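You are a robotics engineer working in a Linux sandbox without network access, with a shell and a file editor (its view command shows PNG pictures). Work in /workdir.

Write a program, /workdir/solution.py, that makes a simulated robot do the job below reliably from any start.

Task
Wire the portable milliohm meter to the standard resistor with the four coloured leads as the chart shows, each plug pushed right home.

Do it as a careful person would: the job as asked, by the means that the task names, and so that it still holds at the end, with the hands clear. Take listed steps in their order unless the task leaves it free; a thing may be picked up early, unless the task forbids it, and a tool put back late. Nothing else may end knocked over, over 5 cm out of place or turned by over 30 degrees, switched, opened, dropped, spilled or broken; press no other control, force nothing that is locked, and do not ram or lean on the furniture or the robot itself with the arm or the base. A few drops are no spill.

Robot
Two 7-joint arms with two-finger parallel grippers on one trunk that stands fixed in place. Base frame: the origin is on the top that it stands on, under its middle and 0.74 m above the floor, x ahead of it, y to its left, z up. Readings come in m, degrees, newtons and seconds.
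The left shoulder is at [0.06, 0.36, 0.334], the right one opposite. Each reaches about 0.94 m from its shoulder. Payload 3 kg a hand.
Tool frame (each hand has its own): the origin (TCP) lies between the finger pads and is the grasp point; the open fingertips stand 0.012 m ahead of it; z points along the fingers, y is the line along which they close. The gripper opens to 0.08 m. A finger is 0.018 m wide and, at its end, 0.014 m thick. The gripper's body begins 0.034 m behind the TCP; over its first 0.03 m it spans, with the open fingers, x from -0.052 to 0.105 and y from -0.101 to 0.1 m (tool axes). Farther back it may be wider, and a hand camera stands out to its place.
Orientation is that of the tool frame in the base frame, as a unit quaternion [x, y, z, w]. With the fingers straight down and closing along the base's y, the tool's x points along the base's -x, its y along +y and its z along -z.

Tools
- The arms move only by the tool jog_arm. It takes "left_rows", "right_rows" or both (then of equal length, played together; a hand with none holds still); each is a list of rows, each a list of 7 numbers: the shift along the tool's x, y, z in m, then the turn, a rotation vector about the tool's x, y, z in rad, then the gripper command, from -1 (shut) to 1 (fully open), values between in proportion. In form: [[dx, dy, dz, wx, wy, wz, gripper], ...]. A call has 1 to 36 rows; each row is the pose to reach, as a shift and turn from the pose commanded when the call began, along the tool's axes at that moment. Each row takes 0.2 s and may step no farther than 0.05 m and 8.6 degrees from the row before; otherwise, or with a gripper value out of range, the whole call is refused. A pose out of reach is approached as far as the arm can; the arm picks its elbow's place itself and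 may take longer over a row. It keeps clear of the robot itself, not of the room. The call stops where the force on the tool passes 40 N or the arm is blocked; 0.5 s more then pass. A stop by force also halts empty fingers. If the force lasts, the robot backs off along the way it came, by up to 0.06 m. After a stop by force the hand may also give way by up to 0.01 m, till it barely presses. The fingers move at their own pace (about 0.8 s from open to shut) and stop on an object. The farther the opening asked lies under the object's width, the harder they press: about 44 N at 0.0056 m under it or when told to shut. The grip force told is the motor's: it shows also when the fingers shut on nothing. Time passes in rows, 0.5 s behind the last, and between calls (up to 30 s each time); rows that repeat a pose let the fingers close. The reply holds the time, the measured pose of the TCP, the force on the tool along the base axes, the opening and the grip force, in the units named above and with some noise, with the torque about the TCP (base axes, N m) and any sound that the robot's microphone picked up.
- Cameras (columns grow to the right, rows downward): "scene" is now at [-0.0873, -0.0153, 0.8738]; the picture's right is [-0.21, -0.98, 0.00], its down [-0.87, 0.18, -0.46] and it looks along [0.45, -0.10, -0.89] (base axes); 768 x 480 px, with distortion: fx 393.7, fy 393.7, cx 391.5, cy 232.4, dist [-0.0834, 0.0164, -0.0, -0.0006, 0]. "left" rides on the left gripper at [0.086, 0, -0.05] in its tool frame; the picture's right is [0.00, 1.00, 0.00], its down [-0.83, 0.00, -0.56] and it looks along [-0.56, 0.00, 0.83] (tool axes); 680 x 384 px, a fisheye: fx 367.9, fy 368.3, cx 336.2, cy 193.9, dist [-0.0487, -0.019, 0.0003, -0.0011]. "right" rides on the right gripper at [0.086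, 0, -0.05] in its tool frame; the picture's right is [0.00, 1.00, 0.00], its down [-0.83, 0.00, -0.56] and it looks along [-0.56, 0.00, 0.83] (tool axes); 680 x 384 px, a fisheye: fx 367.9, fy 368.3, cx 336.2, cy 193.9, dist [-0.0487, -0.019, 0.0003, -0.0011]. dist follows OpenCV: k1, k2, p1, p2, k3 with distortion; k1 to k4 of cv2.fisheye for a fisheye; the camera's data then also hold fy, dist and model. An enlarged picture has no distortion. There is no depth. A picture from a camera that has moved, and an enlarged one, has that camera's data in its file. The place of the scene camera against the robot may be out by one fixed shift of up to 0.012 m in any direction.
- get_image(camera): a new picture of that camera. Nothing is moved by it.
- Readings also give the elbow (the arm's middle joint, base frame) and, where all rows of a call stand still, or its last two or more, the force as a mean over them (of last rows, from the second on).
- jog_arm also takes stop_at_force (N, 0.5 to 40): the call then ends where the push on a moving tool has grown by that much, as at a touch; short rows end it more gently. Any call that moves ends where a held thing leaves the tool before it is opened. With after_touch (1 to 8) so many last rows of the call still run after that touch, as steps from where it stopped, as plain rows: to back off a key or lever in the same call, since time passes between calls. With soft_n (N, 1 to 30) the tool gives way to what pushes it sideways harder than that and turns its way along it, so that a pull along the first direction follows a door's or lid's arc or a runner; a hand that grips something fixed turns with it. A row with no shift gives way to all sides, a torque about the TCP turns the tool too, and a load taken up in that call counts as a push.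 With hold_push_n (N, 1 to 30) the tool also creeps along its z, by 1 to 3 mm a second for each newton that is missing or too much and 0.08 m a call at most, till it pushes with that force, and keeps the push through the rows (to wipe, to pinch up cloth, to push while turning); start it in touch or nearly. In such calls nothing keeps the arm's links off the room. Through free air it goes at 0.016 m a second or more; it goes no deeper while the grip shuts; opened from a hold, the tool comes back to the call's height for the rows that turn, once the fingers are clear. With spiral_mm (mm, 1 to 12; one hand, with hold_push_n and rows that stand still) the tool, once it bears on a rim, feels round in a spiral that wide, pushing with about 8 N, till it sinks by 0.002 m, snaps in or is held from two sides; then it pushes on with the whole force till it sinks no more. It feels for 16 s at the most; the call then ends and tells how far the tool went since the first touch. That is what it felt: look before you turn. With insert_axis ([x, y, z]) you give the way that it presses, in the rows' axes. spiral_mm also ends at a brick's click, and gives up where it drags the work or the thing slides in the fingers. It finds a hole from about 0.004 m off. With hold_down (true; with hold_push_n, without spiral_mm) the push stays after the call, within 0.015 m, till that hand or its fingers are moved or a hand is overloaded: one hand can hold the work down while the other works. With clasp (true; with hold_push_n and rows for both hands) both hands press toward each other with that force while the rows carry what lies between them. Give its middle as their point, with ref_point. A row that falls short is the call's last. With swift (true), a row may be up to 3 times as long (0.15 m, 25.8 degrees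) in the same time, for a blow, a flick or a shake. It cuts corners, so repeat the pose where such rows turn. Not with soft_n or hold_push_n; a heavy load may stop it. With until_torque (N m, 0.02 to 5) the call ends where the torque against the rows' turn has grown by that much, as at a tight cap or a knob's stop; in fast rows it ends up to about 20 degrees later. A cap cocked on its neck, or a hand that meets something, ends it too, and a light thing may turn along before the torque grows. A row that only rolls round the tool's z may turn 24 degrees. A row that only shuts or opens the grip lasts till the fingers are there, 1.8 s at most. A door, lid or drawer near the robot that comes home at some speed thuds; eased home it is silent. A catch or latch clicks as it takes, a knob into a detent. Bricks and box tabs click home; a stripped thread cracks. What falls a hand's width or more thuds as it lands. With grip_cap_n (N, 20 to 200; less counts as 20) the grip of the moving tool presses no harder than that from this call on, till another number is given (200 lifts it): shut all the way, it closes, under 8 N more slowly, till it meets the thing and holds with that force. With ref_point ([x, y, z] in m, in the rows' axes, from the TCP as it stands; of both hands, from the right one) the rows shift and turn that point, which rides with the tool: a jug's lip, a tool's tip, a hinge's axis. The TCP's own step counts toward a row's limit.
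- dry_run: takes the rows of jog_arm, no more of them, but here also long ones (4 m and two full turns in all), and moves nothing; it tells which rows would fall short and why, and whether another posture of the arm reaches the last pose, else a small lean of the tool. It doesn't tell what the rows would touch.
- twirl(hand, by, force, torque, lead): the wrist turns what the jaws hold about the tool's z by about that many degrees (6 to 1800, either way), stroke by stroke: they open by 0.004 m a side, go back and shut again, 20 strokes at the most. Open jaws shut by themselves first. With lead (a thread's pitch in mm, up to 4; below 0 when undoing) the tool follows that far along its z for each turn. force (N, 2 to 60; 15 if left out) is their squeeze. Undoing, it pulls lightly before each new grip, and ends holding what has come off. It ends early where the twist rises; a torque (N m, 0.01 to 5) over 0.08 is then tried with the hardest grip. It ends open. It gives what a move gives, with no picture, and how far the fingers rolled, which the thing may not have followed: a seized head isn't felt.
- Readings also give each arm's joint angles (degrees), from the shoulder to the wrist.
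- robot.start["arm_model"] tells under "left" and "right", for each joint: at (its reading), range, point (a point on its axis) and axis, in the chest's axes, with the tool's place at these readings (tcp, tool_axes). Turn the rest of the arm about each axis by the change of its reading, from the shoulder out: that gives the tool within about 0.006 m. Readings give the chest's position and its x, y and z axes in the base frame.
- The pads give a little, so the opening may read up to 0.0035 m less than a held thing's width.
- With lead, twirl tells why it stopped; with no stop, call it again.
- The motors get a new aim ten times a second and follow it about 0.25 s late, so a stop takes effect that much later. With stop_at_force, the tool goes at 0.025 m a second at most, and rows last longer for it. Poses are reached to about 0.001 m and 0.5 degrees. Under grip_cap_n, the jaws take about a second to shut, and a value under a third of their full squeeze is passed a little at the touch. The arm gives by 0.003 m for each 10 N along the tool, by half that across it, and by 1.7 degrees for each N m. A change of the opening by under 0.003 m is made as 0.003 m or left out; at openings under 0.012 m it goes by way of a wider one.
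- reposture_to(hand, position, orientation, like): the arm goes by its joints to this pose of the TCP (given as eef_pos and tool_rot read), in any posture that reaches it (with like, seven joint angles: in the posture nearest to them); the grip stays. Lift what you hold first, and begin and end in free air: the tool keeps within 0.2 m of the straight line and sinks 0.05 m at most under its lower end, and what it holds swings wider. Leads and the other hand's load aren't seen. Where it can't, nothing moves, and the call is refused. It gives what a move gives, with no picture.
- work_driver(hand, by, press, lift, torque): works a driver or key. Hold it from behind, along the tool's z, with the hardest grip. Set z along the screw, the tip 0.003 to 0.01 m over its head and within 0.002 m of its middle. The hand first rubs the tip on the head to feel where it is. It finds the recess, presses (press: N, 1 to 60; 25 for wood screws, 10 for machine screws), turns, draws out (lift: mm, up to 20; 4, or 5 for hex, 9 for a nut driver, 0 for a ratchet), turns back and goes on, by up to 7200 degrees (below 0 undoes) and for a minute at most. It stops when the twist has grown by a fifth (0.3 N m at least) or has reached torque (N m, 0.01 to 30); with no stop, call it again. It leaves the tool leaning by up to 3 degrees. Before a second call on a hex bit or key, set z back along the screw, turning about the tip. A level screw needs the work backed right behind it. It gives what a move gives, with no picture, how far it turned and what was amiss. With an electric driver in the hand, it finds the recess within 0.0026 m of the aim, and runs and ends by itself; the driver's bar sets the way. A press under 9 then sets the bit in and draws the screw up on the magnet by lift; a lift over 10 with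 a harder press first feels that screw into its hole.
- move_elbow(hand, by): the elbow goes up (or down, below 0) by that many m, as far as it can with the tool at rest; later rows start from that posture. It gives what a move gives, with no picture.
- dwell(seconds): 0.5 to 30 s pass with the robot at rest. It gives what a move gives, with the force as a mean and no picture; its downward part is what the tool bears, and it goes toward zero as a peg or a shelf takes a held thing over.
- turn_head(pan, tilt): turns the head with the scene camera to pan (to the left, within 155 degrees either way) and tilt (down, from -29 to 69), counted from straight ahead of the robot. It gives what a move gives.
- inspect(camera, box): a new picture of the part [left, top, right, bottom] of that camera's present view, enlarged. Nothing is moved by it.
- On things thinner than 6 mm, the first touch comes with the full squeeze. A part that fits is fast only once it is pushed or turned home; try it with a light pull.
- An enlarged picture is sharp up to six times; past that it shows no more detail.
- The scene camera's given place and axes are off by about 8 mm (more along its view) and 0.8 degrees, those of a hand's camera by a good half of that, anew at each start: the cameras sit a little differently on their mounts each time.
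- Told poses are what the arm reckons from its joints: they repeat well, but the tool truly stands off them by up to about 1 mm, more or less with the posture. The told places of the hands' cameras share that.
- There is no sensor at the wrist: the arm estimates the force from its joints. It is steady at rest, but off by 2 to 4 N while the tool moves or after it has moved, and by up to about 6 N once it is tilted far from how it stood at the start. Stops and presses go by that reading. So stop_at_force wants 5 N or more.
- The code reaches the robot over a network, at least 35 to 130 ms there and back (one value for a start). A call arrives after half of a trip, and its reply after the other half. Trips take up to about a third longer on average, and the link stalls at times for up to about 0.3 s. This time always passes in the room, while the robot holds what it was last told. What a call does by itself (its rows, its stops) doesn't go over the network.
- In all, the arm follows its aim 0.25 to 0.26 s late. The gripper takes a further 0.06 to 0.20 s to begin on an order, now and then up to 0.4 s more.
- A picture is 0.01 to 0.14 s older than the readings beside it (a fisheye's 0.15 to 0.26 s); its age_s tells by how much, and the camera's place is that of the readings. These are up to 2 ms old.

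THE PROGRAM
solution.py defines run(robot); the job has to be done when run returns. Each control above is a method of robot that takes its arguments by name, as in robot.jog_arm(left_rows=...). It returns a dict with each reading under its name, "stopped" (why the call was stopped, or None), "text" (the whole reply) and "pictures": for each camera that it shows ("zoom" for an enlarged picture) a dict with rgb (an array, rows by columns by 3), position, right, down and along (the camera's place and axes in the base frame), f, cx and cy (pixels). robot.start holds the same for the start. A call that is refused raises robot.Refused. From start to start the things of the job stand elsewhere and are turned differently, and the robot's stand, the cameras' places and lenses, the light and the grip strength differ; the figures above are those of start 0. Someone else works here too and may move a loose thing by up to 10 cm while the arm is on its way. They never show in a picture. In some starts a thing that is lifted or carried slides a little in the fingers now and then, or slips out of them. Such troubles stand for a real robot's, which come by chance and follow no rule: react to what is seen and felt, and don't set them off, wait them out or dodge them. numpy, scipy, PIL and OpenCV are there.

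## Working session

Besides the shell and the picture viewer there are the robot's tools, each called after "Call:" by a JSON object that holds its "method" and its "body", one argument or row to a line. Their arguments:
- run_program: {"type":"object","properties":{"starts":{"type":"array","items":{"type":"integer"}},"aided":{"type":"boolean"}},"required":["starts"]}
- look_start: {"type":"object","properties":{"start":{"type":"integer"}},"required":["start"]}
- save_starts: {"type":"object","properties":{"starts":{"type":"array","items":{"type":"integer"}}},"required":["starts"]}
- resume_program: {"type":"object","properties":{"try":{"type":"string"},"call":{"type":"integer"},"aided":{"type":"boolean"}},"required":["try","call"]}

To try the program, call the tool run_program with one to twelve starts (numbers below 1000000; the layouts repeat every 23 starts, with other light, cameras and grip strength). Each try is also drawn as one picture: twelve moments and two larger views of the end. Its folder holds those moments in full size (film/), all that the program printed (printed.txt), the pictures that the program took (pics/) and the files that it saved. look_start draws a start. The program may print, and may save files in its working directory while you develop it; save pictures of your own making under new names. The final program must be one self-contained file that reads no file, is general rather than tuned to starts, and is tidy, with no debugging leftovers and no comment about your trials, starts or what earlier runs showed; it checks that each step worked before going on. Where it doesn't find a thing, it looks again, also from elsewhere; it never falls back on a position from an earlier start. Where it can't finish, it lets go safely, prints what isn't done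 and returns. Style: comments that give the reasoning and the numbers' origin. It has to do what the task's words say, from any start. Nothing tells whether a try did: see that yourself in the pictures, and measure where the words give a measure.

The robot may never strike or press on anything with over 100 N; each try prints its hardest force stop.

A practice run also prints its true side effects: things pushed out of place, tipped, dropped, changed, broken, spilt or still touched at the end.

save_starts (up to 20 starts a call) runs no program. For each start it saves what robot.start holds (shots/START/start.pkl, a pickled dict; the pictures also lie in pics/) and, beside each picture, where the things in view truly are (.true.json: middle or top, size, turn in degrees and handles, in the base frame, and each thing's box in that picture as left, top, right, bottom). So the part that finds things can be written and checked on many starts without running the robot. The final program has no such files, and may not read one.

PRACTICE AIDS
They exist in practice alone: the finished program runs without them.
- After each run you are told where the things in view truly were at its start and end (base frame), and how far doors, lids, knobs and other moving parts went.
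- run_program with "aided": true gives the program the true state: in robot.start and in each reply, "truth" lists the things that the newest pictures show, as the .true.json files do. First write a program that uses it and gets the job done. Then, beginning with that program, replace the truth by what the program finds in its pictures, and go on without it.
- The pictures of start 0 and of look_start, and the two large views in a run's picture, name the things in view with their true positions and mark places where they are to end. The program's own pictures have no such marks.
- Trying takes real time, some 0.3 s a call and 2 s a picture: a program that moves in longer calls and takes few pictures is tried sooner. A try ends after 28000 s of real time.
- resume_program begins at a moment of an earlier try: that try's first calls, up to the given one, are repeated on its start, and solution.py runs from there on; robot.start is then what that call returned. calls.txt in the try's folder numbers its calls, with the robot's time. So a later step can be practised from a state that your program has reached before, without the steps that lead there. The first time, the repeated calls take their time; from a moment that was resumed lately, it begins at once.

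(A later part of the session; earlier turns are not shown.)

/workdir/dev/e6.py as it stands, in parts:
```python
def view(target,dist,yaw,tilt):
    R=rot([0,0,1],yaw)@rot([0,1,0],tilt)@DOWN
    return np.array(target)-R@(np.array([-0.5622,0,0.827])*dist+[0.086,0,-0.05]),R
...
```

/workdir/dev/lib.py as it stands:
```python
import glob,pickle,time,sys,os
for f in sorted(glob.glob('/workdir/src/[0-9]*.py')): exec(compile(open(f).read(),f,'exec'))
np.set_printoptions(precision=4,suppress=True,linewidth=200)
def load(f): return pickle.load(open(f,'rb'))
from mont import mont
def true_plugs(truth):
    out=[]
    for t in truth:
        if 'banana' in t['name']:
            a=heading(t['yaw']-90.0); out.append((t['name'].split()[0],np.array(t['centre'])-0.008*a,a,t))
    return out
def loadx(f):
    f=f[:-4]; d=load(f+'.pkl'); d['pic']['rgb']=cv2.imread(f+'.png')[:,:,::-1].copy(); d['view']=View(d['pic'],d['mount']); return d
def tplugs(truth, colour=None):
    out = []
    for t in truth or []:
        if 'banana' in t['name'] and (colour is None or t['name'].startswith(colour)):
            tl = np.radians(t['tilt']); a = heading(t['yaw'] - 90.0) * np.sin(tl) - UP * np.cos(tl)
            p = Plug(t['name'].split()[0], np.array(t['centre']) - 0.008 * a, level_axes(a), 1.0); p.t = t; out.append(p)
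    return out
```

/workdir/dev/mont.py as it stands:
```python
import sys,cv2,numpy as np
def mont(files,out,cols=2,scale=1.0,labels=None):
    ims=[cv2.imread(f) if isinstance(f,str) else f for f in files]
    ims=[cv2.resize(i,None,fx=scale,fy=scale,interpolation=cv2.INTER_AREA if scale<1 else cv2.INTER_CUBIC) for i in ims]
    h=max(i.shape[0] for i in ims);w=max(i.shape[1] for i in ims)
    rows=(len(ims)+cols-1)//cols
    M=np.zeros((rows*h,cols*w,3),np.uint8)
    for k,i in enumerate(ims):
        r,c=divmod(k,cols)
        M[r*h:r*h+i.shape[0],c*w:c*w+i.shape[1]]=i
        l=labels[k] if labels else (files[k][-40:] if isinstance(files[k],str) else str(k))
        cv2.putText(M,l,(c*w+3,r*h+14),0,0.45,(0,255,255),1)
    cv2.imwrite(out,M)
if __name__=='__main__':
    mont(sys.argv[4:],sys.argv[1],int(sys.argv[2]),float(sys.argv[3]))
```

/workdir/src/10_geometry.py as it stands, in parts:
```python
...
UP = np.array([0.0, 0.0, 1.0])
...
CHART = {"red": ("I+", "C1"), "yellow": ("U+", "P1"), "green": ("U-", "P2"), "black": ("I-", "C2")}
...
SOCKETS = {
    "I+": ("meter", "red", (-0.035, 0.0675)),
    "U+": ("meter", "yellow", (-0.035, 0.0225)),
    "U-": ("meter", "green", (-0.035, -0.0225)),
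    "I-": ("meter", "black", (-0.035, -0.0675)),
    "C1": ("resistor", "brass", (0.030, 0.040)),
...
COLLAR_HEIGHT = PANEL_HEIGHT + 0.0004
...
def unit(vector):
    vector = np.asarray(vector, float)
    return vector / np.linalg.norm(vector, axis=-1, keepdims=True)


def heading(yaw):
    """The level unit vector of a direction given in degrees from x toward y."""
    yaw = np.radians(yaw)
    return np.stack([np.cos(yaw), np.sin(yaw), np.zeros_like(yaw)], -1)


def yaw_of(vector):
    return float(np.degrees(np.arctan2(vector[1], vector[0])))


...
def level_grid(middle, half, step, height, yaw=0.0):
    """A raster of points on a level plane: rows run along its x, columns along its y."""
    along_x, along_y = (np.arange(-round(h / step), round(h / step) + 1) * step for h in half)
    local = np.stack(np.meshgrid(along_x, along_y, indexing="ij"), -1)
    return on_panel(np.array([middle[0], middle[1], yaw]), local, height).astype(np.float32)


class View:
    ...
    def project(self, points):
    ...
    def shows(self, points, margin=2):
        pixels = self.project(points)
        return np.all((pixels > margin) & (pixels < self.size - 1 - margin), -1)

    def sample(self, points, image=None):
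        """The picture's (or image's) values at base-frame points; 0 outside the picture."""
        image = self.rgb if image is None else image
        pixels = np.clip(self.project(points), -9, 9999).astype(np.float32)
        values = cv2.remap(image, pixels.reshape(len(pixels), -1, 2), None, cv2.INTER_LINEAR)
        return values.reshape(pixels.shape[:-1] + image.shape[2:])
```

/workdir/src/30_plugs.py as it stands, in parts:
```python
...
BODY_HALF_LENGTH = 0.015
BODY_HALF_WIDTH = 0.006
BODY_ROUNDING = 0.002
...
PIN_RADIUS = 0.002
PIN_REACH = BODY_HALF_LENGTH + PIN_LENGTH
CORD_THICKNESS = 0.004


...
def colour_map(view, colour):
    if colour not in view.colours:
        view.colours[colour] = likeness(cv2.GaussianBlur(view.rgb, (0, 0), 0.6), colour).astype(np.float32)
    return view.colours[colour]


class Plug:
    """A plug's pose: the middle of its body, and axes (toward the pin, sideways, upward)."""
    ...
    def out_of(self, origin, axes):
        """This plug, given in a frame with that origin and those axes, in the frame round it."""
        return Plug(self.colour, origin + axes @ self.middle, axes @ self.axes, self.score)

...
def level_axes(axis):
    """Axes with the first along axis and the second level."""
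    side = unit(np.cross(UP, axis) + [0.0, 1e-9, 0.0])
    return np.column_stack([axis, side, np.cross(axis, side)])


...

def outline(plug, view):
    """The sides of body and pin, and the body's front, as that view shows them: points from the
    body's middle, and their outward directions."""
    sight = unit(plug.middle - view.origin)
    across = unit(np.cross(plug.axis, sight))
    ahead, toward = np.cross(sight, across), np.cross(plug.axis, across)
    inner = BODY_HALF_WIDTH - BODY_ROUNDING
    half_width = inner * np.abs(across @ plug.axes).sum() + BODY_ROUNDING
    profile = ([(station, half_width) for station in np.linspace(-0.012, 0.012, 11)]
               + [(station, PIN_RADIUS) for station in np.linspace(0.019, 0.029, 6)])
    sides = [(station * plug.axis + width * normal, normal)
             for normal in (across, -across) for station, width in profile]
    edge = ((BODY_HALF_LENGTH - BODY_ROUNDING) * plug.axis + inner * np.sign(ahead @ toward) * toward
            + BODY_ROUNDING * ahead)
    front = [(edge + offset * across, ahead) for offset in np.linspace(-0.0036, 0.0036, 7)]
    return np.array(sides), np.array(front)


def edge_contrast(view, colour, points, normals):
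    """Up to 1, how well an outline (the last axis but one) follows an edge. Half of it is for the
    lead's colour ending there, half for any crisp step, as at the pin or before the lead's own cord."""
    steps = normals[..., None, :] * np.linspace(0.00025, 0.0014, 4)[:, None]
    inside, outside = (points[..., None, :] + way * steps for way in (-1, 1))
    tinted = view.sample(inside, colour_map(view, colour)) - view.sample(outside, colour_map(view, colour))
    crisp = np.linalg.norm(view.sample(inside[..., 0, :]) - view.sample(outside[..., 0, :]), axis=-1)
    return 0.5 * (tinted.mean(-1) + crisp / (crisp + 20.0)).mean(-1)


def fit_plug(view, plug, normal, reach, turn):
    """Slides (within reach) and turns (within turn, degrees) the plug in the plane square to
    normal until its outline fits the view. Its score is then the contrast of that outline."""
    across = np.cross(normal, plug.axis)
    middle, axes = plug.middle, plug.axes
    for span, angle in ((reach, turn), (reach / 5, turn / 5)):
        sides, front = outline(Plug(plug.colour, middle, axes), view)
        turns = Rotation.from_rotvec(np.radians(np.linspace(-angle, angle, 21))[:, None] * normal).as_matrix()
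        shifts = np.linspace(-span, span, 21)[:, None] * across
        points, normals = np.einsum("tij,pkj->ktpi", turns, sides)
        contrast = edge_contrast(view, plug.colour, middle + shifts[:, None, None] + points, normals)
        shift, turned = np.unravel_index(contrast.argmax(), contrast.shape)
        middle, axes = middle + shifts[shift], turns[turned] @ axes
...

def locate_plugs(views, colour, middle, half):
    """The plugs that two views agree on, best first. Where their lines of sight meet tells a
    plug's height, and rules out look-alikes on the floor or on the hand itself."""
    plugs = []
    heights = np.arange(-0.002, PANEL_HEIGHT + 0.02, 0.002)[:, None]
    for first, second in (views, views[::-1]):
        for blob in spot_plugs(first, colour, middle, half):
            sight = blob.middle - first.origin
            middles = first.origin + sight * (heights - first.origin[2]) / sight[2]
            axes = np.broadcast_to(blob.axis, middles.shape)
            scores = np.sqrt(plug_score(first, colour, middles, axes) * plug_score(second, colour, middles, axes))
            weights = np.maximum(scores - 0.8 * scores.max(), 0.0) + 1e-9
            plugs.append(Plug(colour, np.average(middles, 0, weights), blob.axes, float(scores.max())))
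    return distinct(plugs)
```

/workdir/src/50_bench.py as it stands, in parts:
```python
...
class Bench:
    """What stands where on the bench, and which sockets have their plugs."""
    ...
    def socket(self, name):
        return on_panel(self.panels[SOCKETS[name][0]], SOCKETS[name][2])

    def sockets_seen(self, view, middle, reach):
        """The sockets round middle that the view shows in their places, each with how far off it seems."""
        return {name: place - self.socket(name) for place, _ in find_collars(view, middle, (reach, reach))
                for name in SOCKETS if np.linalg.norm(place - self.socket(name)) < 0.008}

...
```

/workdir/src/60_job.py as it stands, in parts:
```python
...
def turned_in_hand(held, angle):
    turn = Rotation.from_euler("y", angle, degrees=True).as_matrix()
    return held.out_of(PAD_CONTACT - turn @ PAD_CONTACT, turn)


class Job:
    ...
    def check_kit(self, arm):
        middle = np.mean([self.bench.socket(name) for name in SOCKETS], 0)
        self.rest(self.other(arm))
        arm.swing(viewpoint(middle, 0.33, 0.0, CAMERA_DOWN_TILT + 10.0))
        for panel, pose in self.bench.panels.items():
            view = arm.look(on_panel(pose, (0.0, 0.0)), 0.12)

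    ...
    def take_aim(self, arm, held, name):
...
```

View /tmp/m.png

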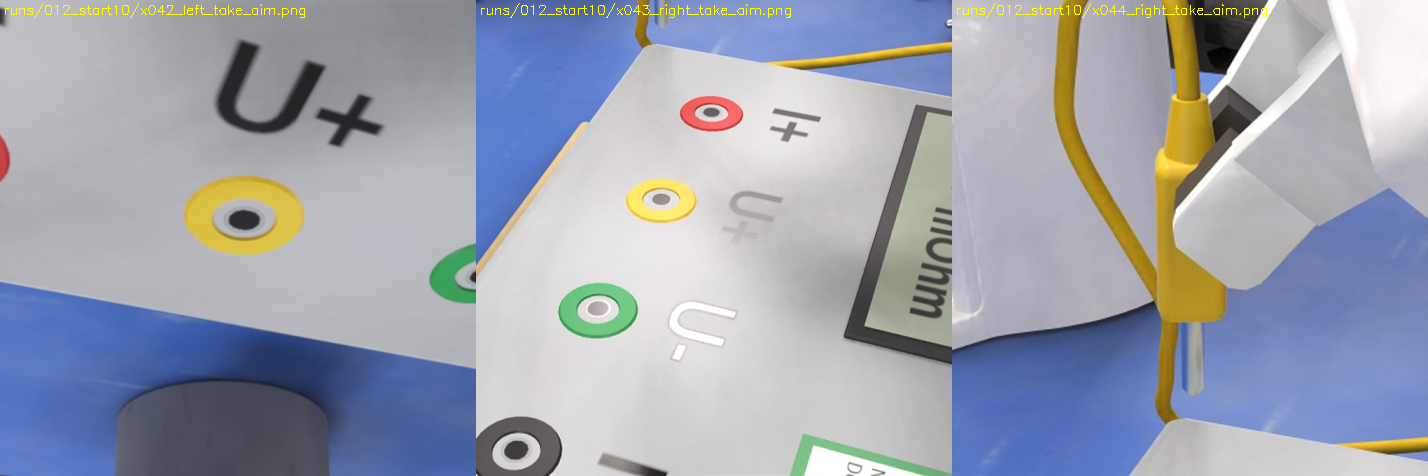

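```bash
cd /workdir; cat > dev/t10.py <<'E'
from lib import *
ims=[];L=[];E=[]
fs=[]
for r in sorted(glob.glob(sys.argv[1])):
    fs+=sorted(glob.glob(r+'/x*measure_held.png'))+sorted(glob.glob(r+'/x*take_aim.png'))[2::3]
for f in fs:
    d=loadx(f); side='left' if '_right_' in f else 'right'; st=d['state']
    p=np.array(st[side+'_eef_pos']); R=Rotation.from_quat(st[side+'_tool_rot']).as_matrix()
    if not tplugs(d['truth']): continue
    T=min(tplugs(d['truth']),key=lambda q:np.linalg.norm(q.middle-p))
    if np.linalg.norm(T.middle-p)>0.03: continue
    th=np.radians(40); ax=np.array([np.sin(th),0,np.cos(th)]); held=Plug(T.colour,[0.0007,0,0.0165],np.column_stack([ax,[0,-1,0],np.cross(ax,[0,-1,0])]))
    g=turned_in_hand(held,5).out_of(p,R); v=d['view']
    s=fit_plug(v,g,R[:,1],0.008,25.0)
    lean=unit(-R[:,2]*[1,1,0])
    a=np.degrees(np.arcsin(s.axis@lean)); ta=np.degrees(np.arcsin(T.axis@lean))
    e=((s.tip-T.tip)@np.c_[lean,UP]*1000).round(1)
    E.append((a-ta,*e,s.score))
    im=v.rgb[:,:,::-1].astype(np.uint8).copy()
    for part in outline(s,v):
      for q in v.project(s.middle+part[:,0]): cv2.circle(im,tuple(int(round(x)) for x in q),2,(255,0,255),-1)
    c=v.project(s.middle+0.003*s.axis).astype(int)
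    im=cv2.copyMakeBorder(im,300,300,300,300,0)[c[1]+40:c[1]+560,c[0]+180:c[0]+420]
    ims.append((abs(a-ta)+abs(e[0])+abs(e[1])/2,im,'%.1f %s %.2f'%(a-ta,e,s.score),f))
E=np.array(E); print(len(E),'mean',E.mean(0),'std',E.std(0),'max',np.abs(E).max(0),'minscore',E[:,3].min())
ims.sort(key=lambda x:-x[0])
for i in ims[:14]: print(i[2],i[3])
mont([i[1] for i in ims[:14]],'/tmp/m.png',7,0.85,[i[2] for i in ims[:14]])
E
cd dev; python3 t10.py '../runs/01[12]*'
cd ..; python3 - <<'E'
import re
p='src/30_plugs.py'; s=open(p).read()
a=s.index('def outline'); b=s.index('def locate_plugs')
new='''def outline(plug, view):
    """The sides of boot, body and pin, and the body's front, as that view shows them. Each entry is
    a point from the body's middle and its outward direction."""
    sight = unit(plug.middle - view.origin)
    across = unit(np.cross(plug.axis, sight))
    ahead, toward = np.cross(sight, across), np.cross(plug.axis, across)
    inner = BODY_HALF_WIDTH - BODY_ROUNDING
    half_width = inner * np.abs(across @ plug.axes).sum() + BODY_ROUNDING
    widths = np.interp(STATIONS, (-0.025, -0.015, -0.014, 0.015, 0.016),
                       (*BOOT_RADII, half_width, half_width, PIN_RADIUS))
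    sides = [(station * plug.axis + width * normal, normal)
             for normal in (across, -across) for station, width in zip(STATIONS, widths)]
    edge = ((BODY_HALF_LENGTH - BODY_ROUNDING) * plug.axis + inner * np.sign(ahead @ toward) * toward
            + BODY_ROUNDING * ahead)
    front = [(edge + offset * across, ahead) for offset in np.linspace(-0.0036, 0.0036, 7)]
    return np.array(sides), np.array(front)


def edge_contrast(view, colour, points, normals, bare=False):
    """Up to 1, how well an outline (the last axis but one) follows an edge. Half of it is for any
    crisp step, half for the lead's colour ending there. On bare metal that colour counts against
    it, since a cord is just as thick as the pin."""
    steps = normals[..., None, :] * np.linspace(0.00025, 0.0014, 4)[:, None]
    inside, outside = (points[..., None, :] + way * steps for way in (-1, 1))
    within, without = (view.sample(side, colour_map(view, colour)).mean(-1) for side in (inside, outside))
    crisp = np.linalg.norm(view.sample(inside[..., 0, :]) - view.sample(outside[..., 0, :]), axis=-1)
    return 0.5 * (np.where(bare, -0.5 * within, within - without) + crisp / (crisp + 20.0)).mean(-1)


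def fit_plug(view, plug, normal, reach, turn):
    """Slides (within reach) and turns (within turn, degrees) the plug in the plane square to
    normal until its outline fits the view. Its score is then the contrast of that outline."""
    across = np.cross(normal, plug.axis)
    on_pin = np.tile(STATIONS > BODY_HALF_LENGTH, 2)
    middle, axes = plug.middle, plug.axes
    for span, angle in ((reach, turn), (reach / 5, turn / 5)):
        sides, front = outline(Plug(plug.colour, middle, axes), view)
        turns = Rotation.from_rotvec(np.radians(np.linspace(-angle, angle, 21))[:, None] * normal).as_matrix()
        shifts = np.linspace(-span, span, 21)[:, None] * across
        points, normals = np.einsum("tij,pkj->ktpi", turns, sides)
        contrast = edge_contrast(view, plug.colour, middle + shifts[:, None, None] + points, normals, on_pin)
        shift, turned = np.unravel_index(contrast.argmax(), contrast.shape)
        middle, axes = middle + shifts[shift], turns[turned] @ axes
        points, normals = np.einsum("ij,pkj->kpi", turns[turned], front)
        slides = np.linspace(-span, span, 41)[:, None] * axes[:, 0]
        ending = edge_contrast(view, plug.colour, middle + slides[:, None] + points, normals)
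        if ending.max() > 0.25:
            middle = middle + slides[ending.argmax()]
    return Plug(plug.colour, middle, axes, float(contrast.max()))


'''
s=s[:a]+new+s[b:]
s=s.replace("CORD_THICKNESS = 0.004\n","BOOT_RADII = (0.0033, 0.0046)\n# Where its outline is checked, from the body's middle: along the boot, the body and the pin.\nSTATIONS = np.concatenate([np.linspace(-0.024, -0.018, 4), np.linspace(-0.012, 0.012, 11),\n                           np.linspace(0.019, 0.029, 8)])\n")
open(p,'w').write(s)
E
cd dev; python3 t10.py '../runs/01[12]*'
```

```text
82 mean [ 1.5095  0.75   -0.5598  0.4955] std [6.2995 2.5345 0.7823 0.0579] max [27.0622 10.5     3.3     0.6304] minscore 0.35053083300590515
27.1 [10.5  2. ] 0.35 ../runs/012_start10/x050_right_take_aim.png
-23.5 [-7.9 -0.3] 0.59 ../runs/011_start6/x278_right_measure_held.png
14.0 [ 6.  -1.6] 0.46 ../runs/012_start13/x078_right_take_aim.png
13.5 [4.9 0.1] 0.45 ../runs/012_start9/x168_left_take_aim.png
11.6 [ 6. -1.] 0.51 ../runs/012_start9/x093_right_take_aim.png
12.1 [ 3.9 -1. ] 0.48 ../runs/012_start9/x240_left_take_aim.png
11.9 [ 4.4 -0.3] 0.47 ../runs/012_start9/x234_left_take_aim.png
11.8 [ 3.9 -0.8] 0.47 ../runs/012_start9/x246_left_take_aim.png
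11.3 [ 4.3 -0.5] 0.52 ../runs/012_start0/x151_left_take_aim.png
10.4 [ 4.9 -1. ] 0.47 ../runs/012_start9/x281_right_take_aim.png
11.7 [ 3.5 -0.5] 0.53 ../runs/012_start4/x160_left_take_aim.png
11.7 [ 3.3 -0.3] 0.51 ../runs/012_start4/x154_left_take_aim.png
8.9 [ 5.9 -0.2] 0.48 ../runs/012_start4/x317_right_take_aim.png
9.8 [2.9 0.1] 0.57 ../runs/012_start6/x233_left_take_aim.png
82 mean [ 1.4424  0.778  -0.6037  0.5085] std [5.2646 2.0611 0.7269 0.0375] max [23.5412  7.9     3.3     0.5924] minscore 0.3986721336841583
-23.5 [-7.9 -0.3] 0.59 ../runs/011_start6/x278_right_measure_held.png
14.5 [ 6.2 -1.6] 0.50 ../runs/012_start13/x078_right_take_aim.png
12.1 [ 6.1 -1. ] 0.54 ../runs/012_start9/x093_right_take_aim.png
13.5 [4.8 0.1] 0.51 ../runs/012_start9/x168_left_take_aim.png
11.8 [ 4.1 -0.8] 0.50 ../runs/012_start9/x246_left_take_aim.png
11.3 [ 4.3 -0.5] 0.54 ../runs/012_start0/x151_left_take_aim.png
11.4 [ 4.3 -0.4] 0.50 ../runs/012_start9/x234_left_take_aim.png
11.6 [ 3.7 -1. ] 0.50 ../runs/012_start9/x240_left_take_aim.png
10.4 [ 4.9 -1. ] 0.51 ../runs/012_start9/x281_right_take_aim.png
11.7 [ 3.5 -0.5] 0.55 ../runs/012_start4/x160_left_take_aim.png
11.7 [ 3.3 -0.3] 0.53 ../runs/012_start4/x154_left_take_aim.png
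9.8 [2.9 0.1] 0.46 ../runs/012_start6/x233_left_take_aim.png
7.1 [ 3.4 -0.2] 0.54 ../runs/012_start13/x153_left_take_aim.png
6.2 [ 3.9 -0.8] 0.53 ../runs/012_start0/x307_right_take_aim.png
```

View /tmp/m.png

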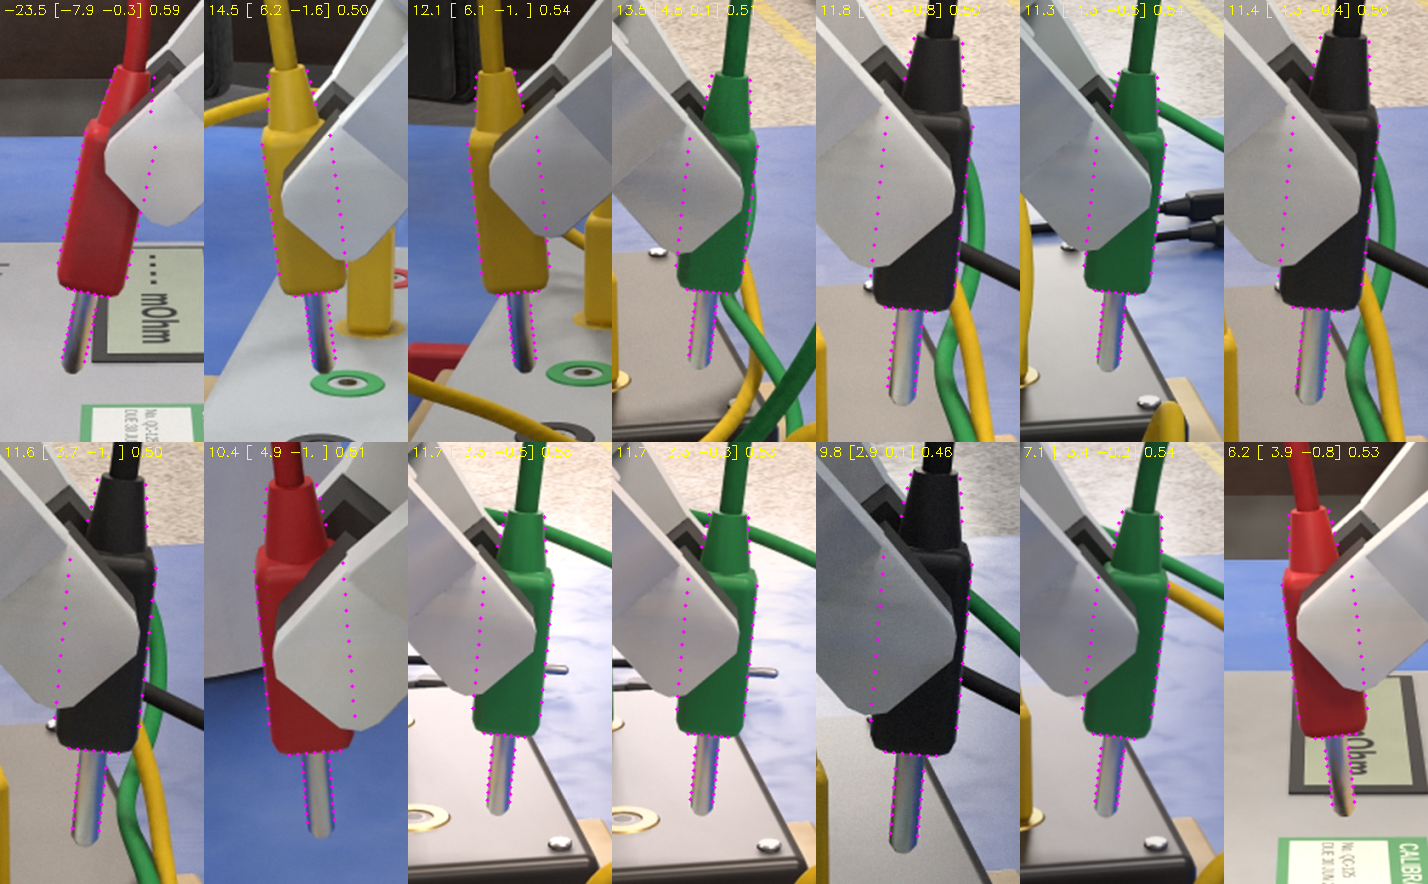

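```bash
cd /workdir; sed -i 's/BOOT_RADII = (0.0033, 0.0046)/BOOT_RADII = (0.0031, 0.0046)/' src/30_plugs.py; python3 - <<'E'
p='dev/t10.py'; s=open(p).read()
s=s.replace("ta=np.degrees(np.arcsin(T.axis@lean))","ta=np.sign(a)*T.t['tilt']; tax=lean*np.sin(np.radians(ta))-UP*np.cos(np.radians(ta)); T=Plug(T.colour,T.t['centre']-0.008*tax,level_axes(tax))")
open(p,'w').write(s)
E
cd dev; python3 t10.py '../runs/01[12]*'
```

```text
82 mean [-0.0979  0.1537 -0.6049  0.5201] std [0.7663 0.9103 0.7258 0.0369] max [5.3466 2.4    3.3    0.5963] minscore 0.3936290740966797
5.3 [ 2.4 -1.7] 0.39 ../runs/011_start0/x044_right_measure_held.png
0.7 [ 0.9 -3.3] 0.52 ../runs/011_start13/x234_right_measure_held.png
1.0 [ 1.8 -0.3] 0.59 ../runs/011_start6/x278_right_measure_held.png
-0.1 [ 1.6 -2.1] 0.49 ../runs/011_start0/x175_left_measure_held.png
0.6 [-1.3 -1.5] 0.46 ../runs/011_start6/x178_left_measure_held.png
0.7 [ 1.6 -0.6] 0.54 ../runs/011_start9/x243_right_measure_held.png
0.4 [ 2.1 -0.2] 0.56 ../runs/011_start4/x118_left_measure_held.png
0.4 [ 1.7 -0.8] 0.53 ../runs/012_start0/x268_right_take_aim.png
-0.5 [-1.  -1.7] 0.56 ../runs/011_start9/x130_left_measure_held.png
-0.8 [ 1.1 -0.8] 0.54 ../runs/012_start0/x307_right_take_aim.png
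-0.7 [1.1 0.8] 0.48 ../runs/012_start10/x062_right_take_aim.png
1.0 [ 1.1 -0.2] 0.54 ../runs/012_start6/x268_right_take_aim.png
0.3 [ 1.6 -0.5] 0.52 ../runs/012_start9/x044_right_take_aim.png
-0.4 [-1.3 -0.8] 0.53 ../runs/012_start6/x125_left_take_aim.png
```

View /tmp/m.png

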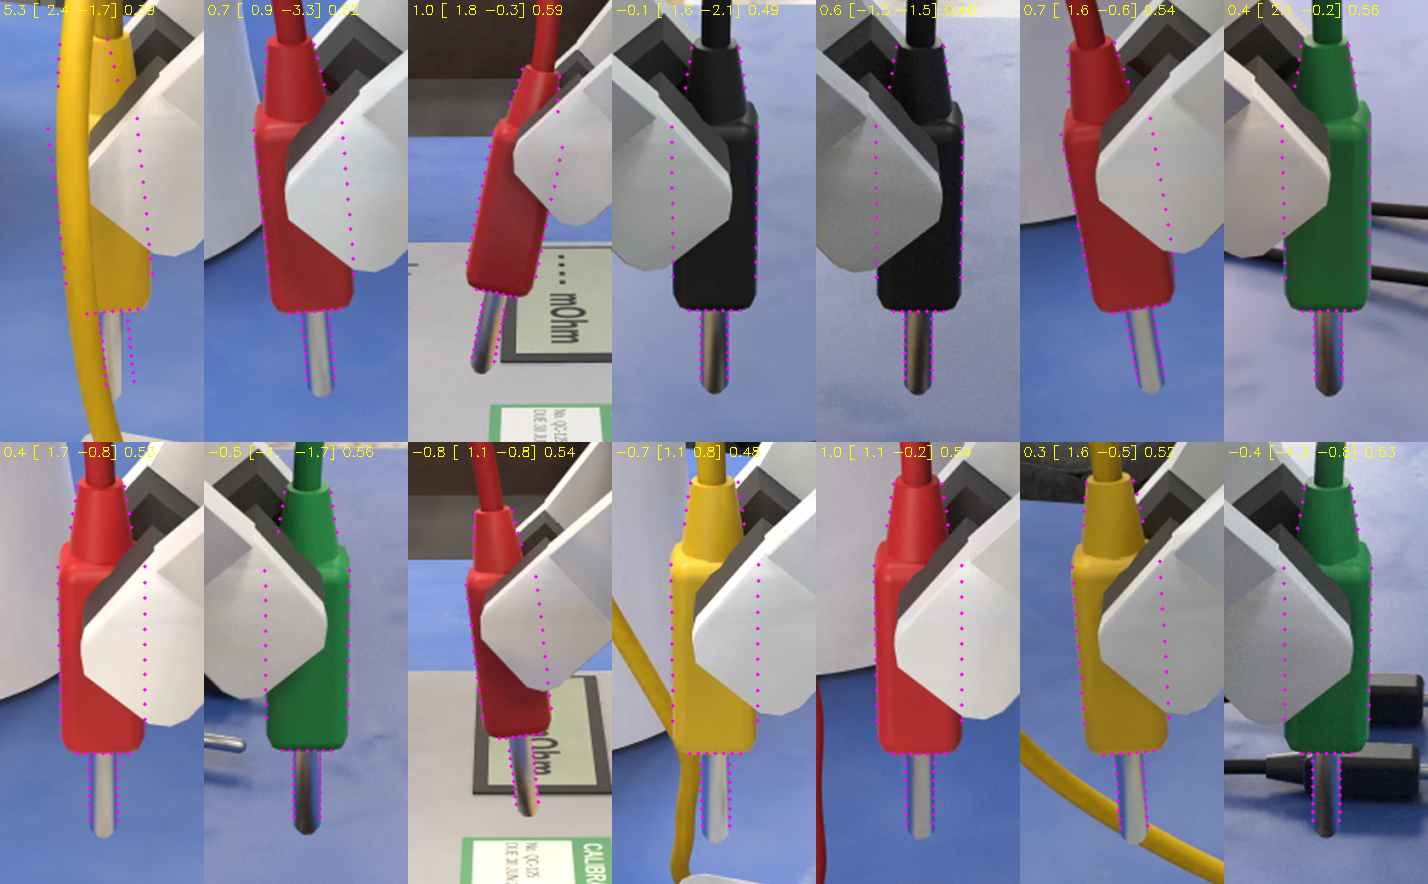

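```bash
cd /workdir; cat > dev/t11.py <<'E'
from lib import *
def unevenness(view, place):
    spokes = heading(np.arange(0.0, 360.0, 7.5))
    out=[]
    for radius in (0.007, 0.0115):
        ring = np.log(view.sample(place + spokes[:, None] * (radius + np.linspace(-0.0006, 0.0006, 3))[:, None]).mean(1) + 15.0)
        odd = ring - np.median(ring, 0)
        shade = odd.mean(1, keepdims=True)
        odd = np.hypot(np.linalg.norm(odd - shade, axis=1), 0.5*shade[:,0])
        out.append(np.sort(odd)[-3])
    return out
R=[]
for r in sorted(glob.glob(sys.argv[1])):
  fs=sorted(glob.glob(r+'/x*check_kit.png'))+sorted(glob.glob(r+'/x*take_aim.png'))[0::3]
  for f in fs:
    d=loadx(f); b=Bench(d['bench']['panels']); b.seated=d['bench']['seated']; v=d['view']
    for n in SOCKETS:
        s=b.socket(n)
        if not v.shows(s+0.013*heading(np.arange(0,360,90.))).all(): continue
        seen=b.sockets_seen(v,s,0.03)
        u=unevenness(v,s+seen.get(n,0))
        im=v.sample(level_grid(s,(0.018,0.018),0.0003,COLLAR_HEIGHT))[::-1,::-1,::-1].astype(np.uint8)
        R.append((max(u),u,n in b.seated,n in seen,im,n,f))
R.sort(key=lambda x:x[0])
free=[x for x in R if not x[2]]; seat=[x for x in R if x[2]]
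print(len(free),np.percentile([x[0] for x in free],[10,50,70,80,90]),len(seat),np.percentile([x[0] for x in seat],[0,1,5,50]),sum(x[3] for x in seat))
S=free[-60:]+seat[:12]
mont([x[4] for x in S],'/tmp/m.png',12,1.0,['%.2f %.2f %s'%(*x[1],'S' if x[3] else '') for x in S])
E
cd dev; python3 t11.py '../runs/012*'
```

```text
219 [0.0128 0.0309 0.0398 0.0565 0.0714] 172 [0.3578 0.3725 0.4968 0.7176] 16
```

View /tmp/m.png

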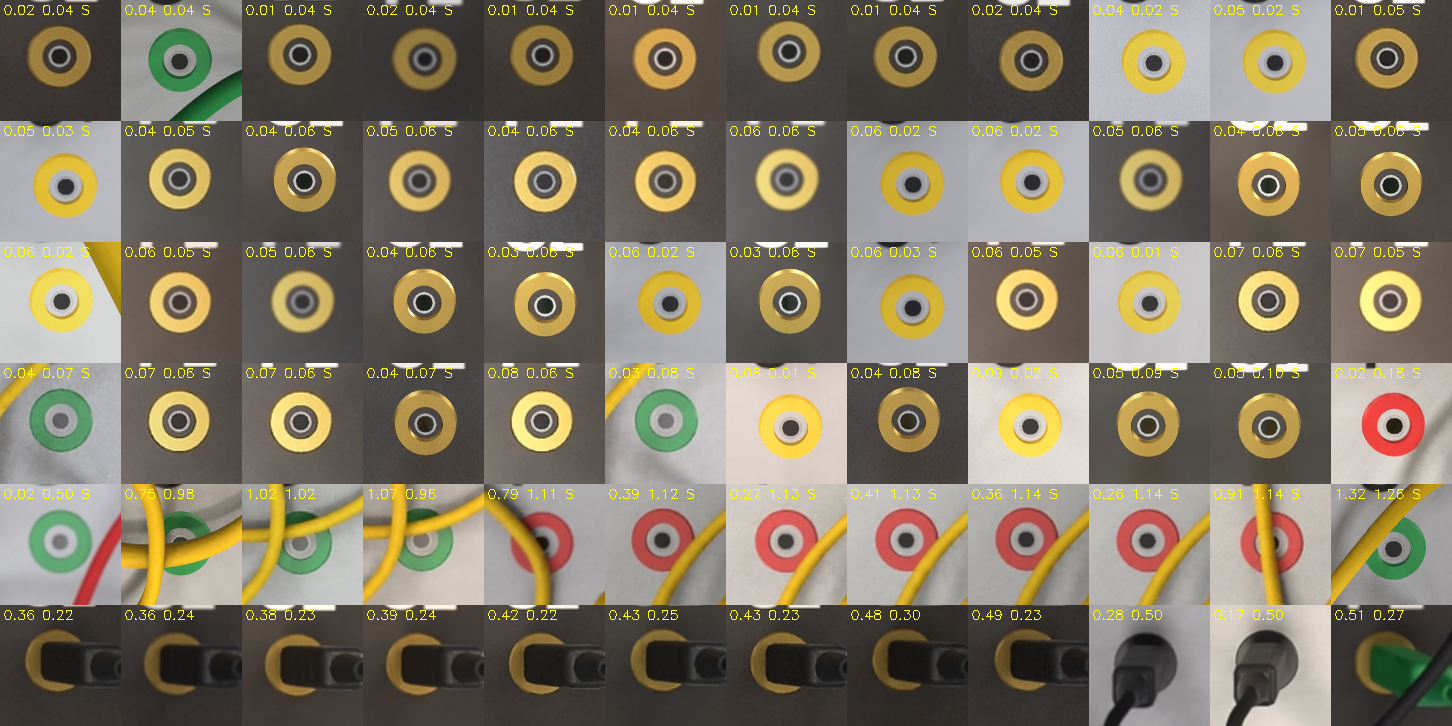

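```bash
cd /workdir; cat > dev/t12.py <<'E'
from lib import *
for r in sorted(glob.glob(sys.argv[1])):
    print(r); last={}; done=set()
    for f in sorted(glob.glob(r+'/x*.pkl')):
        d=load(f)
        if not d['truth']: continue
        for c in CHART:
            P=tplugs(d['truth'],c)
            if len(P)<2 or c in done: continue
            if 'grasp' in f or 'survey' in f: last[c]=P
            seated=[i for i,p in enumerate(P) if abs(p.t['centre'][2]-0.076)<0.003 and p.t['tilt']<8]
            if seated and c in last:
                i=seated[0]; A,B,A0,B0=P[i],P[1-i],last[c][i],last[c][1-i]; done.add(c)
                kit=d['bench']['kit']; sg=np.sign(B0.middle[1]); edge=kit[1]-0.09+sg*0.22
                print('  %-6s A0 %s %4d  B0 %s  -> B %s rear %4d tilt %d  dist %.2f bearing %4d  off edge %.2f %s'%(c,A0.middle[:2].round(2),yaw_of(-A0.axis),B0.middle[:2].round(2),B.middle.round(3),yaw_of(-B.axis),B.t['tilt'],np.linalg.norm((B.middle-A.middle)[:2]),yaw_of(B.middle-A.middle),sg*(B.middle[1]-edge),'outer' if sg*(A0.middle-B0.middle)[1]>0 else 'INNER'))
E
cd dev; python3 t12.py '../runs/012*'
```

```text
../runs/012_start0
  yellow A0 [0.4  0.46]  -21  B0 [0.39 0.42]  -> B [0.439 0.32  0.006] rear  110 tilt 90  dist 0.29 bearing   57  off edge 0.14 outer
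  green  A0 [ 0.12 -0.56]  -21  B0 [ 0.14 -0.53]  -> B [ 0.464 -0.462  0.006] rear  -40 tilt 90  dist 0.32 bearing  -56  off edge 0.20 outer
  black  A0 [ 0.15 -0.48]    6  B0 [ 0.15 -0.44]  -> B [ 0.494 -0.389  0.006] rear  -24 tilt 90  dist 0.24 bearing  -52  off edge 0.13 outer
  red    A0 [0.31 0.37]  -15  B0 [0.3  0.32]  -> B [0.461 0.297 0.006] rear   34 tilt 90  dist 0.25 bearing   45  off edge 0.12 outer
../runs/012_start10
  yellow A0 [0.38 0.37] -129  B0 [0.23 0.07]  -> B [0.446 0.228 0.008] rear -103 tilt 90  dist 0.27 bearing   36  off edge 0.05 outer
  red    A0 [0.29 0.36]   25  B0 [0.31 0.33]  -> B [0.394 0.292 0.006] rear -123 tilt 90  dist 0.24 bearing   47  off edge 0.11 outer
../runs/012_start13
  yellow A0 [0.19 0.43]  -26  B0 [0.18 0.4 ]  -> B [0.43  0.358 0.008] rear   52 tilt 90  dist 0.32 bearing   62  off edge 0.18 outer
  green  A0 [ 0.32 -0.56]  -12  B0 [ 0.32 -0.52]  -> B [ 0.397 -0.505  0.007] rear -163 tilt 94  dist 0.32 bearing  -70  off edge 0.24 outer
  black  A0 [ 0.36 -0.47]  -21  B0 [ 0.37 -0.4 ]  -> B [ 0.46  -0.399  0.006] rear  -30 tilt 90  dist 0.23 bearing  -60  off edge 0.14 outer
  red    A0 [0.33 0.36]  -22  B0 [0.31 0.32]  -> B [0.493 0.269 0.008] rear   76 tilt 90  dist 0.26 bearing   35  off edge 0.09 outer
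../runs/012_start4
  yellow A0 [0.15 0.23]   -2  B0 [0.15 0.27]  -> B [0.347 0.158 0.006] rear -141 tilt 89  dist 0.20 bearing   70  off edge 0.08 INNER
  green  A0 [ 0.31 -0.66]    9  B0 [ 0.29 -0.62]  -> B [ 0.399 -0.588  0.008] rear  -52 tilt 90  dist 0.31 bearing  -69  off edge 0.23 outer
  black  A0 [ 0.22 -0.56]  -24  B0 [ 0.24 -0.52]  -> B [ 0.486 -0.505  0.006] rear  -31 tilt 90  dist 0.25 bearing  -55  off edge 0.15 outer
  red    A0 [0.25 0.3 ]    9  B0 [0.26 0.26]  -> B [0.474 0.215 0.006] rear   59 tilt 90  dist 0.28 bearing   45  off edge 0.13 outer
../runs/012_start5
../runs/012_start6
  yellow A0 [0.36 0.44]  -26  B0 [0.34 0.4 ]  -> B [0.504 0.282 0.006] rear   49 tilt 90  dist 0.34 bearing   49  off edge 0.15 outer
  green  A0 [ 0.39 -0.61]    2  B0 [ 0.39 -0.57]  -> B [ 0.405 -0.542  0.009] rear  154 tilt 94  dist 0.31 bearing  -68  off edge 0.23 outer
  black  A0 [ 0.23 -0.5 ]  -10  B0 [ 0.24 -0.46]  -> B [ 0.502 -0.447  0.006] rear  -28 tilt 90  dist 0.25 bearing  -51  off edge 0.14 outer
  red    A0 [0.2  0.34]   23  B0 [0.22 0.3 ]  -> B [0.445 0.261 0.006] rear -134 tilt 90  dist 0.25 bearing   49  off edge 0.13 outer
../runs/012_start7
../runs/012_start9
  yellow A0 [0.21 0.43]  -19  B0 [0.19 0.39]  -> B [0.357 0.343 0.006] rear  108 tilt 90  dist 0.33 bearing   76  off edge 0.21 outer
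  green  A0 [ 0.24 -0.53]   27  B0 [ 0.22 -0.49]  -> B [ 0.496 -0.452  0.006] rear  -48 tilt 90  dist 0.29 bearing  -44  off edge 0.14 outer
  black  A0 [ 0.32 -0.52]  -19  B0 [ 0.34 -0.49]  -> B [ 0.478 -0.473  0.006] rear  -35 tilt 90  dist 0.26 bearing  -59  off edge 0.16 outer
  red    A0 [0.29 0.31]  115  B0 [0.2  0.15]  -> B [0.51  0.146 0.006] rear -174 tilt 87  dist 0.24 bearing   19  off edge 0.02 outer
```

```bash
cd /workdir; for s in 0 13 6; do echo "-- $s"; grep -B9 -A12 "NO SNAP" runs/011_start$s/printed.txt | grep -v insp | sed 's/ q \[[^]]*\]//; s/ w=[0-9]*//' | cut -c1-170; done; cat runs/012*/printed.txt | grep -B2 "LEFT push" | grep -c snap;  cat runs/012*/printed.txt | grep "snap" | sed 's/ q \[[^]]*\]//; s/ w=[0-9]*//' | awk '{print $2}' | sort | uniq -c
```

```text
-- 0
#47 plug_in/jog_ t=70.5 l 8 {'stop_at_force': 7.0} [0.2906, 0.0707, 0.1131] F [-0.2, -0.5, 0.8] w 0.0109 ["stopped in row 4 (left hand): the force on the tool changed by 
LEFT [ 0.0561 -0.5436 17.4946]
#48 plug_in/jog_ t=75.2 l 2 {'hold_push_n': 12, 'spiral_mm': 5} [0.2939, 0.0713, 0.1037] F [0.7, -1.4, 0.5] w 0.0109 ['the left tool went since the first touch: [0.0028, 
LEFT spiral [3.3561 0.0564 8.0946]
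#49 plug_in/jog_ t=76.9 l 6 {'hold_push_n': 30} [0.2943, 0.0709, 0.1025] F [-5.5, 3.7, 28.3] w 0.0109 
LEFT push [ 3.7561 -0.3436  6.8946]
#50 plug_in/jog_ t=78.7 l 6 {'hold_push_n': 30} [0.2943, 0.0708, 0.1024] F [-5.3, 4.0, 28.2] w 0.0109 
LEFT push [ 3.7561 -0.4436  6.7946]
#51 plug_in/jog_ t=79.4 l 1  [0.2943, 0.0711, 0.1024] F [-2.4, 1.9, 12.1] w 0.0109 
NO SNAP
#52 let_go/jog_ t=81.0 l 2  [0.2943, 0.0711, 0.1024] F [0.8, -0.4, 0.4] w 0.022 
#53 let_go/jog_ t=83.3 l 5  [0.3206, 0.0726, 0.2779] F [-0.2, -1.8, -0.4] w 0.022 
      T [0.327, 0.199, 0.014] -123 54 | [0.282, 0.072, 0.081] 179 1
#55 plug_in/jog_ t=84.5 r 3  [0.3541, -0.1255, 0.2794] F [-0.9, -2.6, 0.6] w 0.08 
#56 rest/repo t=87.0 r 0  [0.3859, -0.5123, 0.3342] F [0.4, 1.4, -0.6] w 0.08 
#57 check_kit/repo t=92.3 l 0  [0.3841, -0.0556, 0.2972] F [-0.1, -0.5, 0.3] w 0.022 
      T [0.327, 0.199, 0.014] -123 54 | [0.282, 0.072, 0.081] 179 1
      T [0.327, 0.199, 0.014] -123 54 | [0.282, 0.072, 0.081] 179 1
#60 survey/repo t=94.2 l 0  [0.4836, 0.3799, 0.3005] F [-0.1, -1.2, 0.3] w 0.022 
-- 13
#175 plug_in/jog_ t=248.2 r 8 {'stop_at_force': 7.0} [0.359, -0.2011, 0.1089] F [1.2, 1.1, -5.1] w 0.0109 ["stopped in row 7 (right hand): the force on the tool changed b
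LEFT [0.4372 0.8165 7.7806]
#176 plug_in/jog_ t=249.9 r 6 {'hold_push_n': 30} [0.3602, -0.2008, 0.1029] F [-4.0, 0.0, 28.6] w 0.0109 
LEFT push [1.6372 1.1165 1.7806]
#177 plug_in/jog_ t=251.7 r 6 {'hold_push_n': 30} [0.3603, -0.2008, 0.1024] F [-4.4, 0.0, 29.2] w 0.0109 
LEFT push [1.7372 1.1165 1.2806]
#178 plug_in/jog_ t=253.5 r 6 {'hold_push_n': 30} [0.3603, -0.2009, 0.1024] F [-2.1, -0.2, 29.5] w 0.0109 
LEFT push [1.7372 1.0165 1.2806]
#179 plug_in/jog_ t=254.3 r 1  [0.3599, -0.201, 0.1025] F [1.5, 1.8, 8.5] w 0.0109 
NO SNAP
#180 let_go/jog_ t=255.9 r 2  [0.3599, -0.2011, 0.1024] F [-0.3, -0.7, -0.6] w 0.0221 
#181 let_go/jog_ t=257.6 r 5  [0.3876, -0.2019, 0.2768] F [0.9, 1.0, -1.6] w 0.0221 
      T [0.332, -0.379, 0.008] -75 75 | [0.348, -0.2, 0.079] -180 2
#183 plug_in/jog_ t=258.9 l 3  [0.3599, -0.009, 0.2908] F [3.0, -1.1, -1.0] w 0.0796 
#184 rest/repo t=262.5 l 0  [0.3858, 0.512, 0.3343] F [1.8, -0.2, 0.1] w 0.0796 
#185 check_kit/repo t=267.9 r 0  [0.3852, -0.056, 0.2977] F [0.5, 0.4, -1.0] w 0.0221 
      T [0.332, -0.379, 0.008] -75 75 | [0.348, -0.2, 0.079] -180 2
      T [0.332, -0.379, 0.008] -75 75 | [0.348, -0.2, 0.079] -180 2
#188 survey/repo t=270.7 r 0  [0.4834, -0.4596, 0.3008] F [1.2, -1.3, -0.5] w 0.0221 
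-- 6
#281 plug_in/jog_ t=428.3 l 8 {'stop_at_force': 7.0} [0.3551, -0.1707, 0.1161] F [1.6, 1.1, 0.4] w 0.011 ["stopped in row 5 (left hand): the force on the tool changed by 
LEFT [ 0.4289 -0.3166 16.1398]
#282 plug_in/jog_ t=445.5 l 2 {'hold_push_n': 12, 'spiral_mm': 5} [0.3507, -0.1695, 0.1102] F [0.9, -1.0, 5.6] w 0.011 ['the left tool went since the first touch: [-0.004
LEFT spiral [-3.9711  0.8834 10.2398]
#283 plug_in/jog_ t=447.6 l 6 {'hold_push_n': 30} [0.3525, -0.1678, 0.0832] F [1.0, 0.1, -0.9] w 0.0112 ['stopped in row 6 (left hand): the force on the tool passed its l
LEFT push [ -2.1711   2.5834 -16.7602]
#284 plug_in/jog_ t=449.4 l 6 {'hold_push_n': 30} [0.3526, -0.1679, 0.0831] F [-7.4, 11.4, 29.3] w 0.0112 
LEFT push [ -2.0711   2.4834 -16.8602]
#285 plug_in/jog_ t=450.2 l 1  [0.3526, -0.1679, 0.0832] F [-4.1, 6.4, 16.7] w 0.0112 
NO SNAP
#286 let_go/jog_ t=451.9 l 2  [0.353, -0.1676, 0.0832] F [0.8, 0.6, -0.7] w 0.0222 
#287 let_go/jog_ t=453.6 l 5  [0.3761, -0.1663, 0.259] F [1.0, 1.5, -2.2] w 0.0222 
      T [0.4, -0.103, 0.024] 159 63 | [0.282, 0.067, 0.075] -178 0
#289 plug_in/jog_ t=454.9 r 3  [0.347, -0.46, 0.2711] F [-3.4, -3.2, 0.1] w 0.08 
#290 rest/repo t=456.9 r 0  [0.3869, -0.5122, 0.3343] F [-0.9, -0.2, -1.5] w 0.08 
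#291 check_kit/repo t=462.0 l 0  [0.3845, -0.1046, 0.2976] F [0.2, 0.1, -1.3] w 0.0222 
      T [0.4, -0.103, 0.024] 159 63 | [0.282, 0.067, 0.075] -178 0
      T [0.4, -0.103, 0.024] 159 63 | [0.282, 0.067, 0.075] -178 0
#294 rest/repo t=465.3 l 0  [0.3869, 0.5115, 0.334] F [-0.9, 3.0, -2.0] w 0.0222 
0
     16 plug_in/jog_
     23 press/jog_
```

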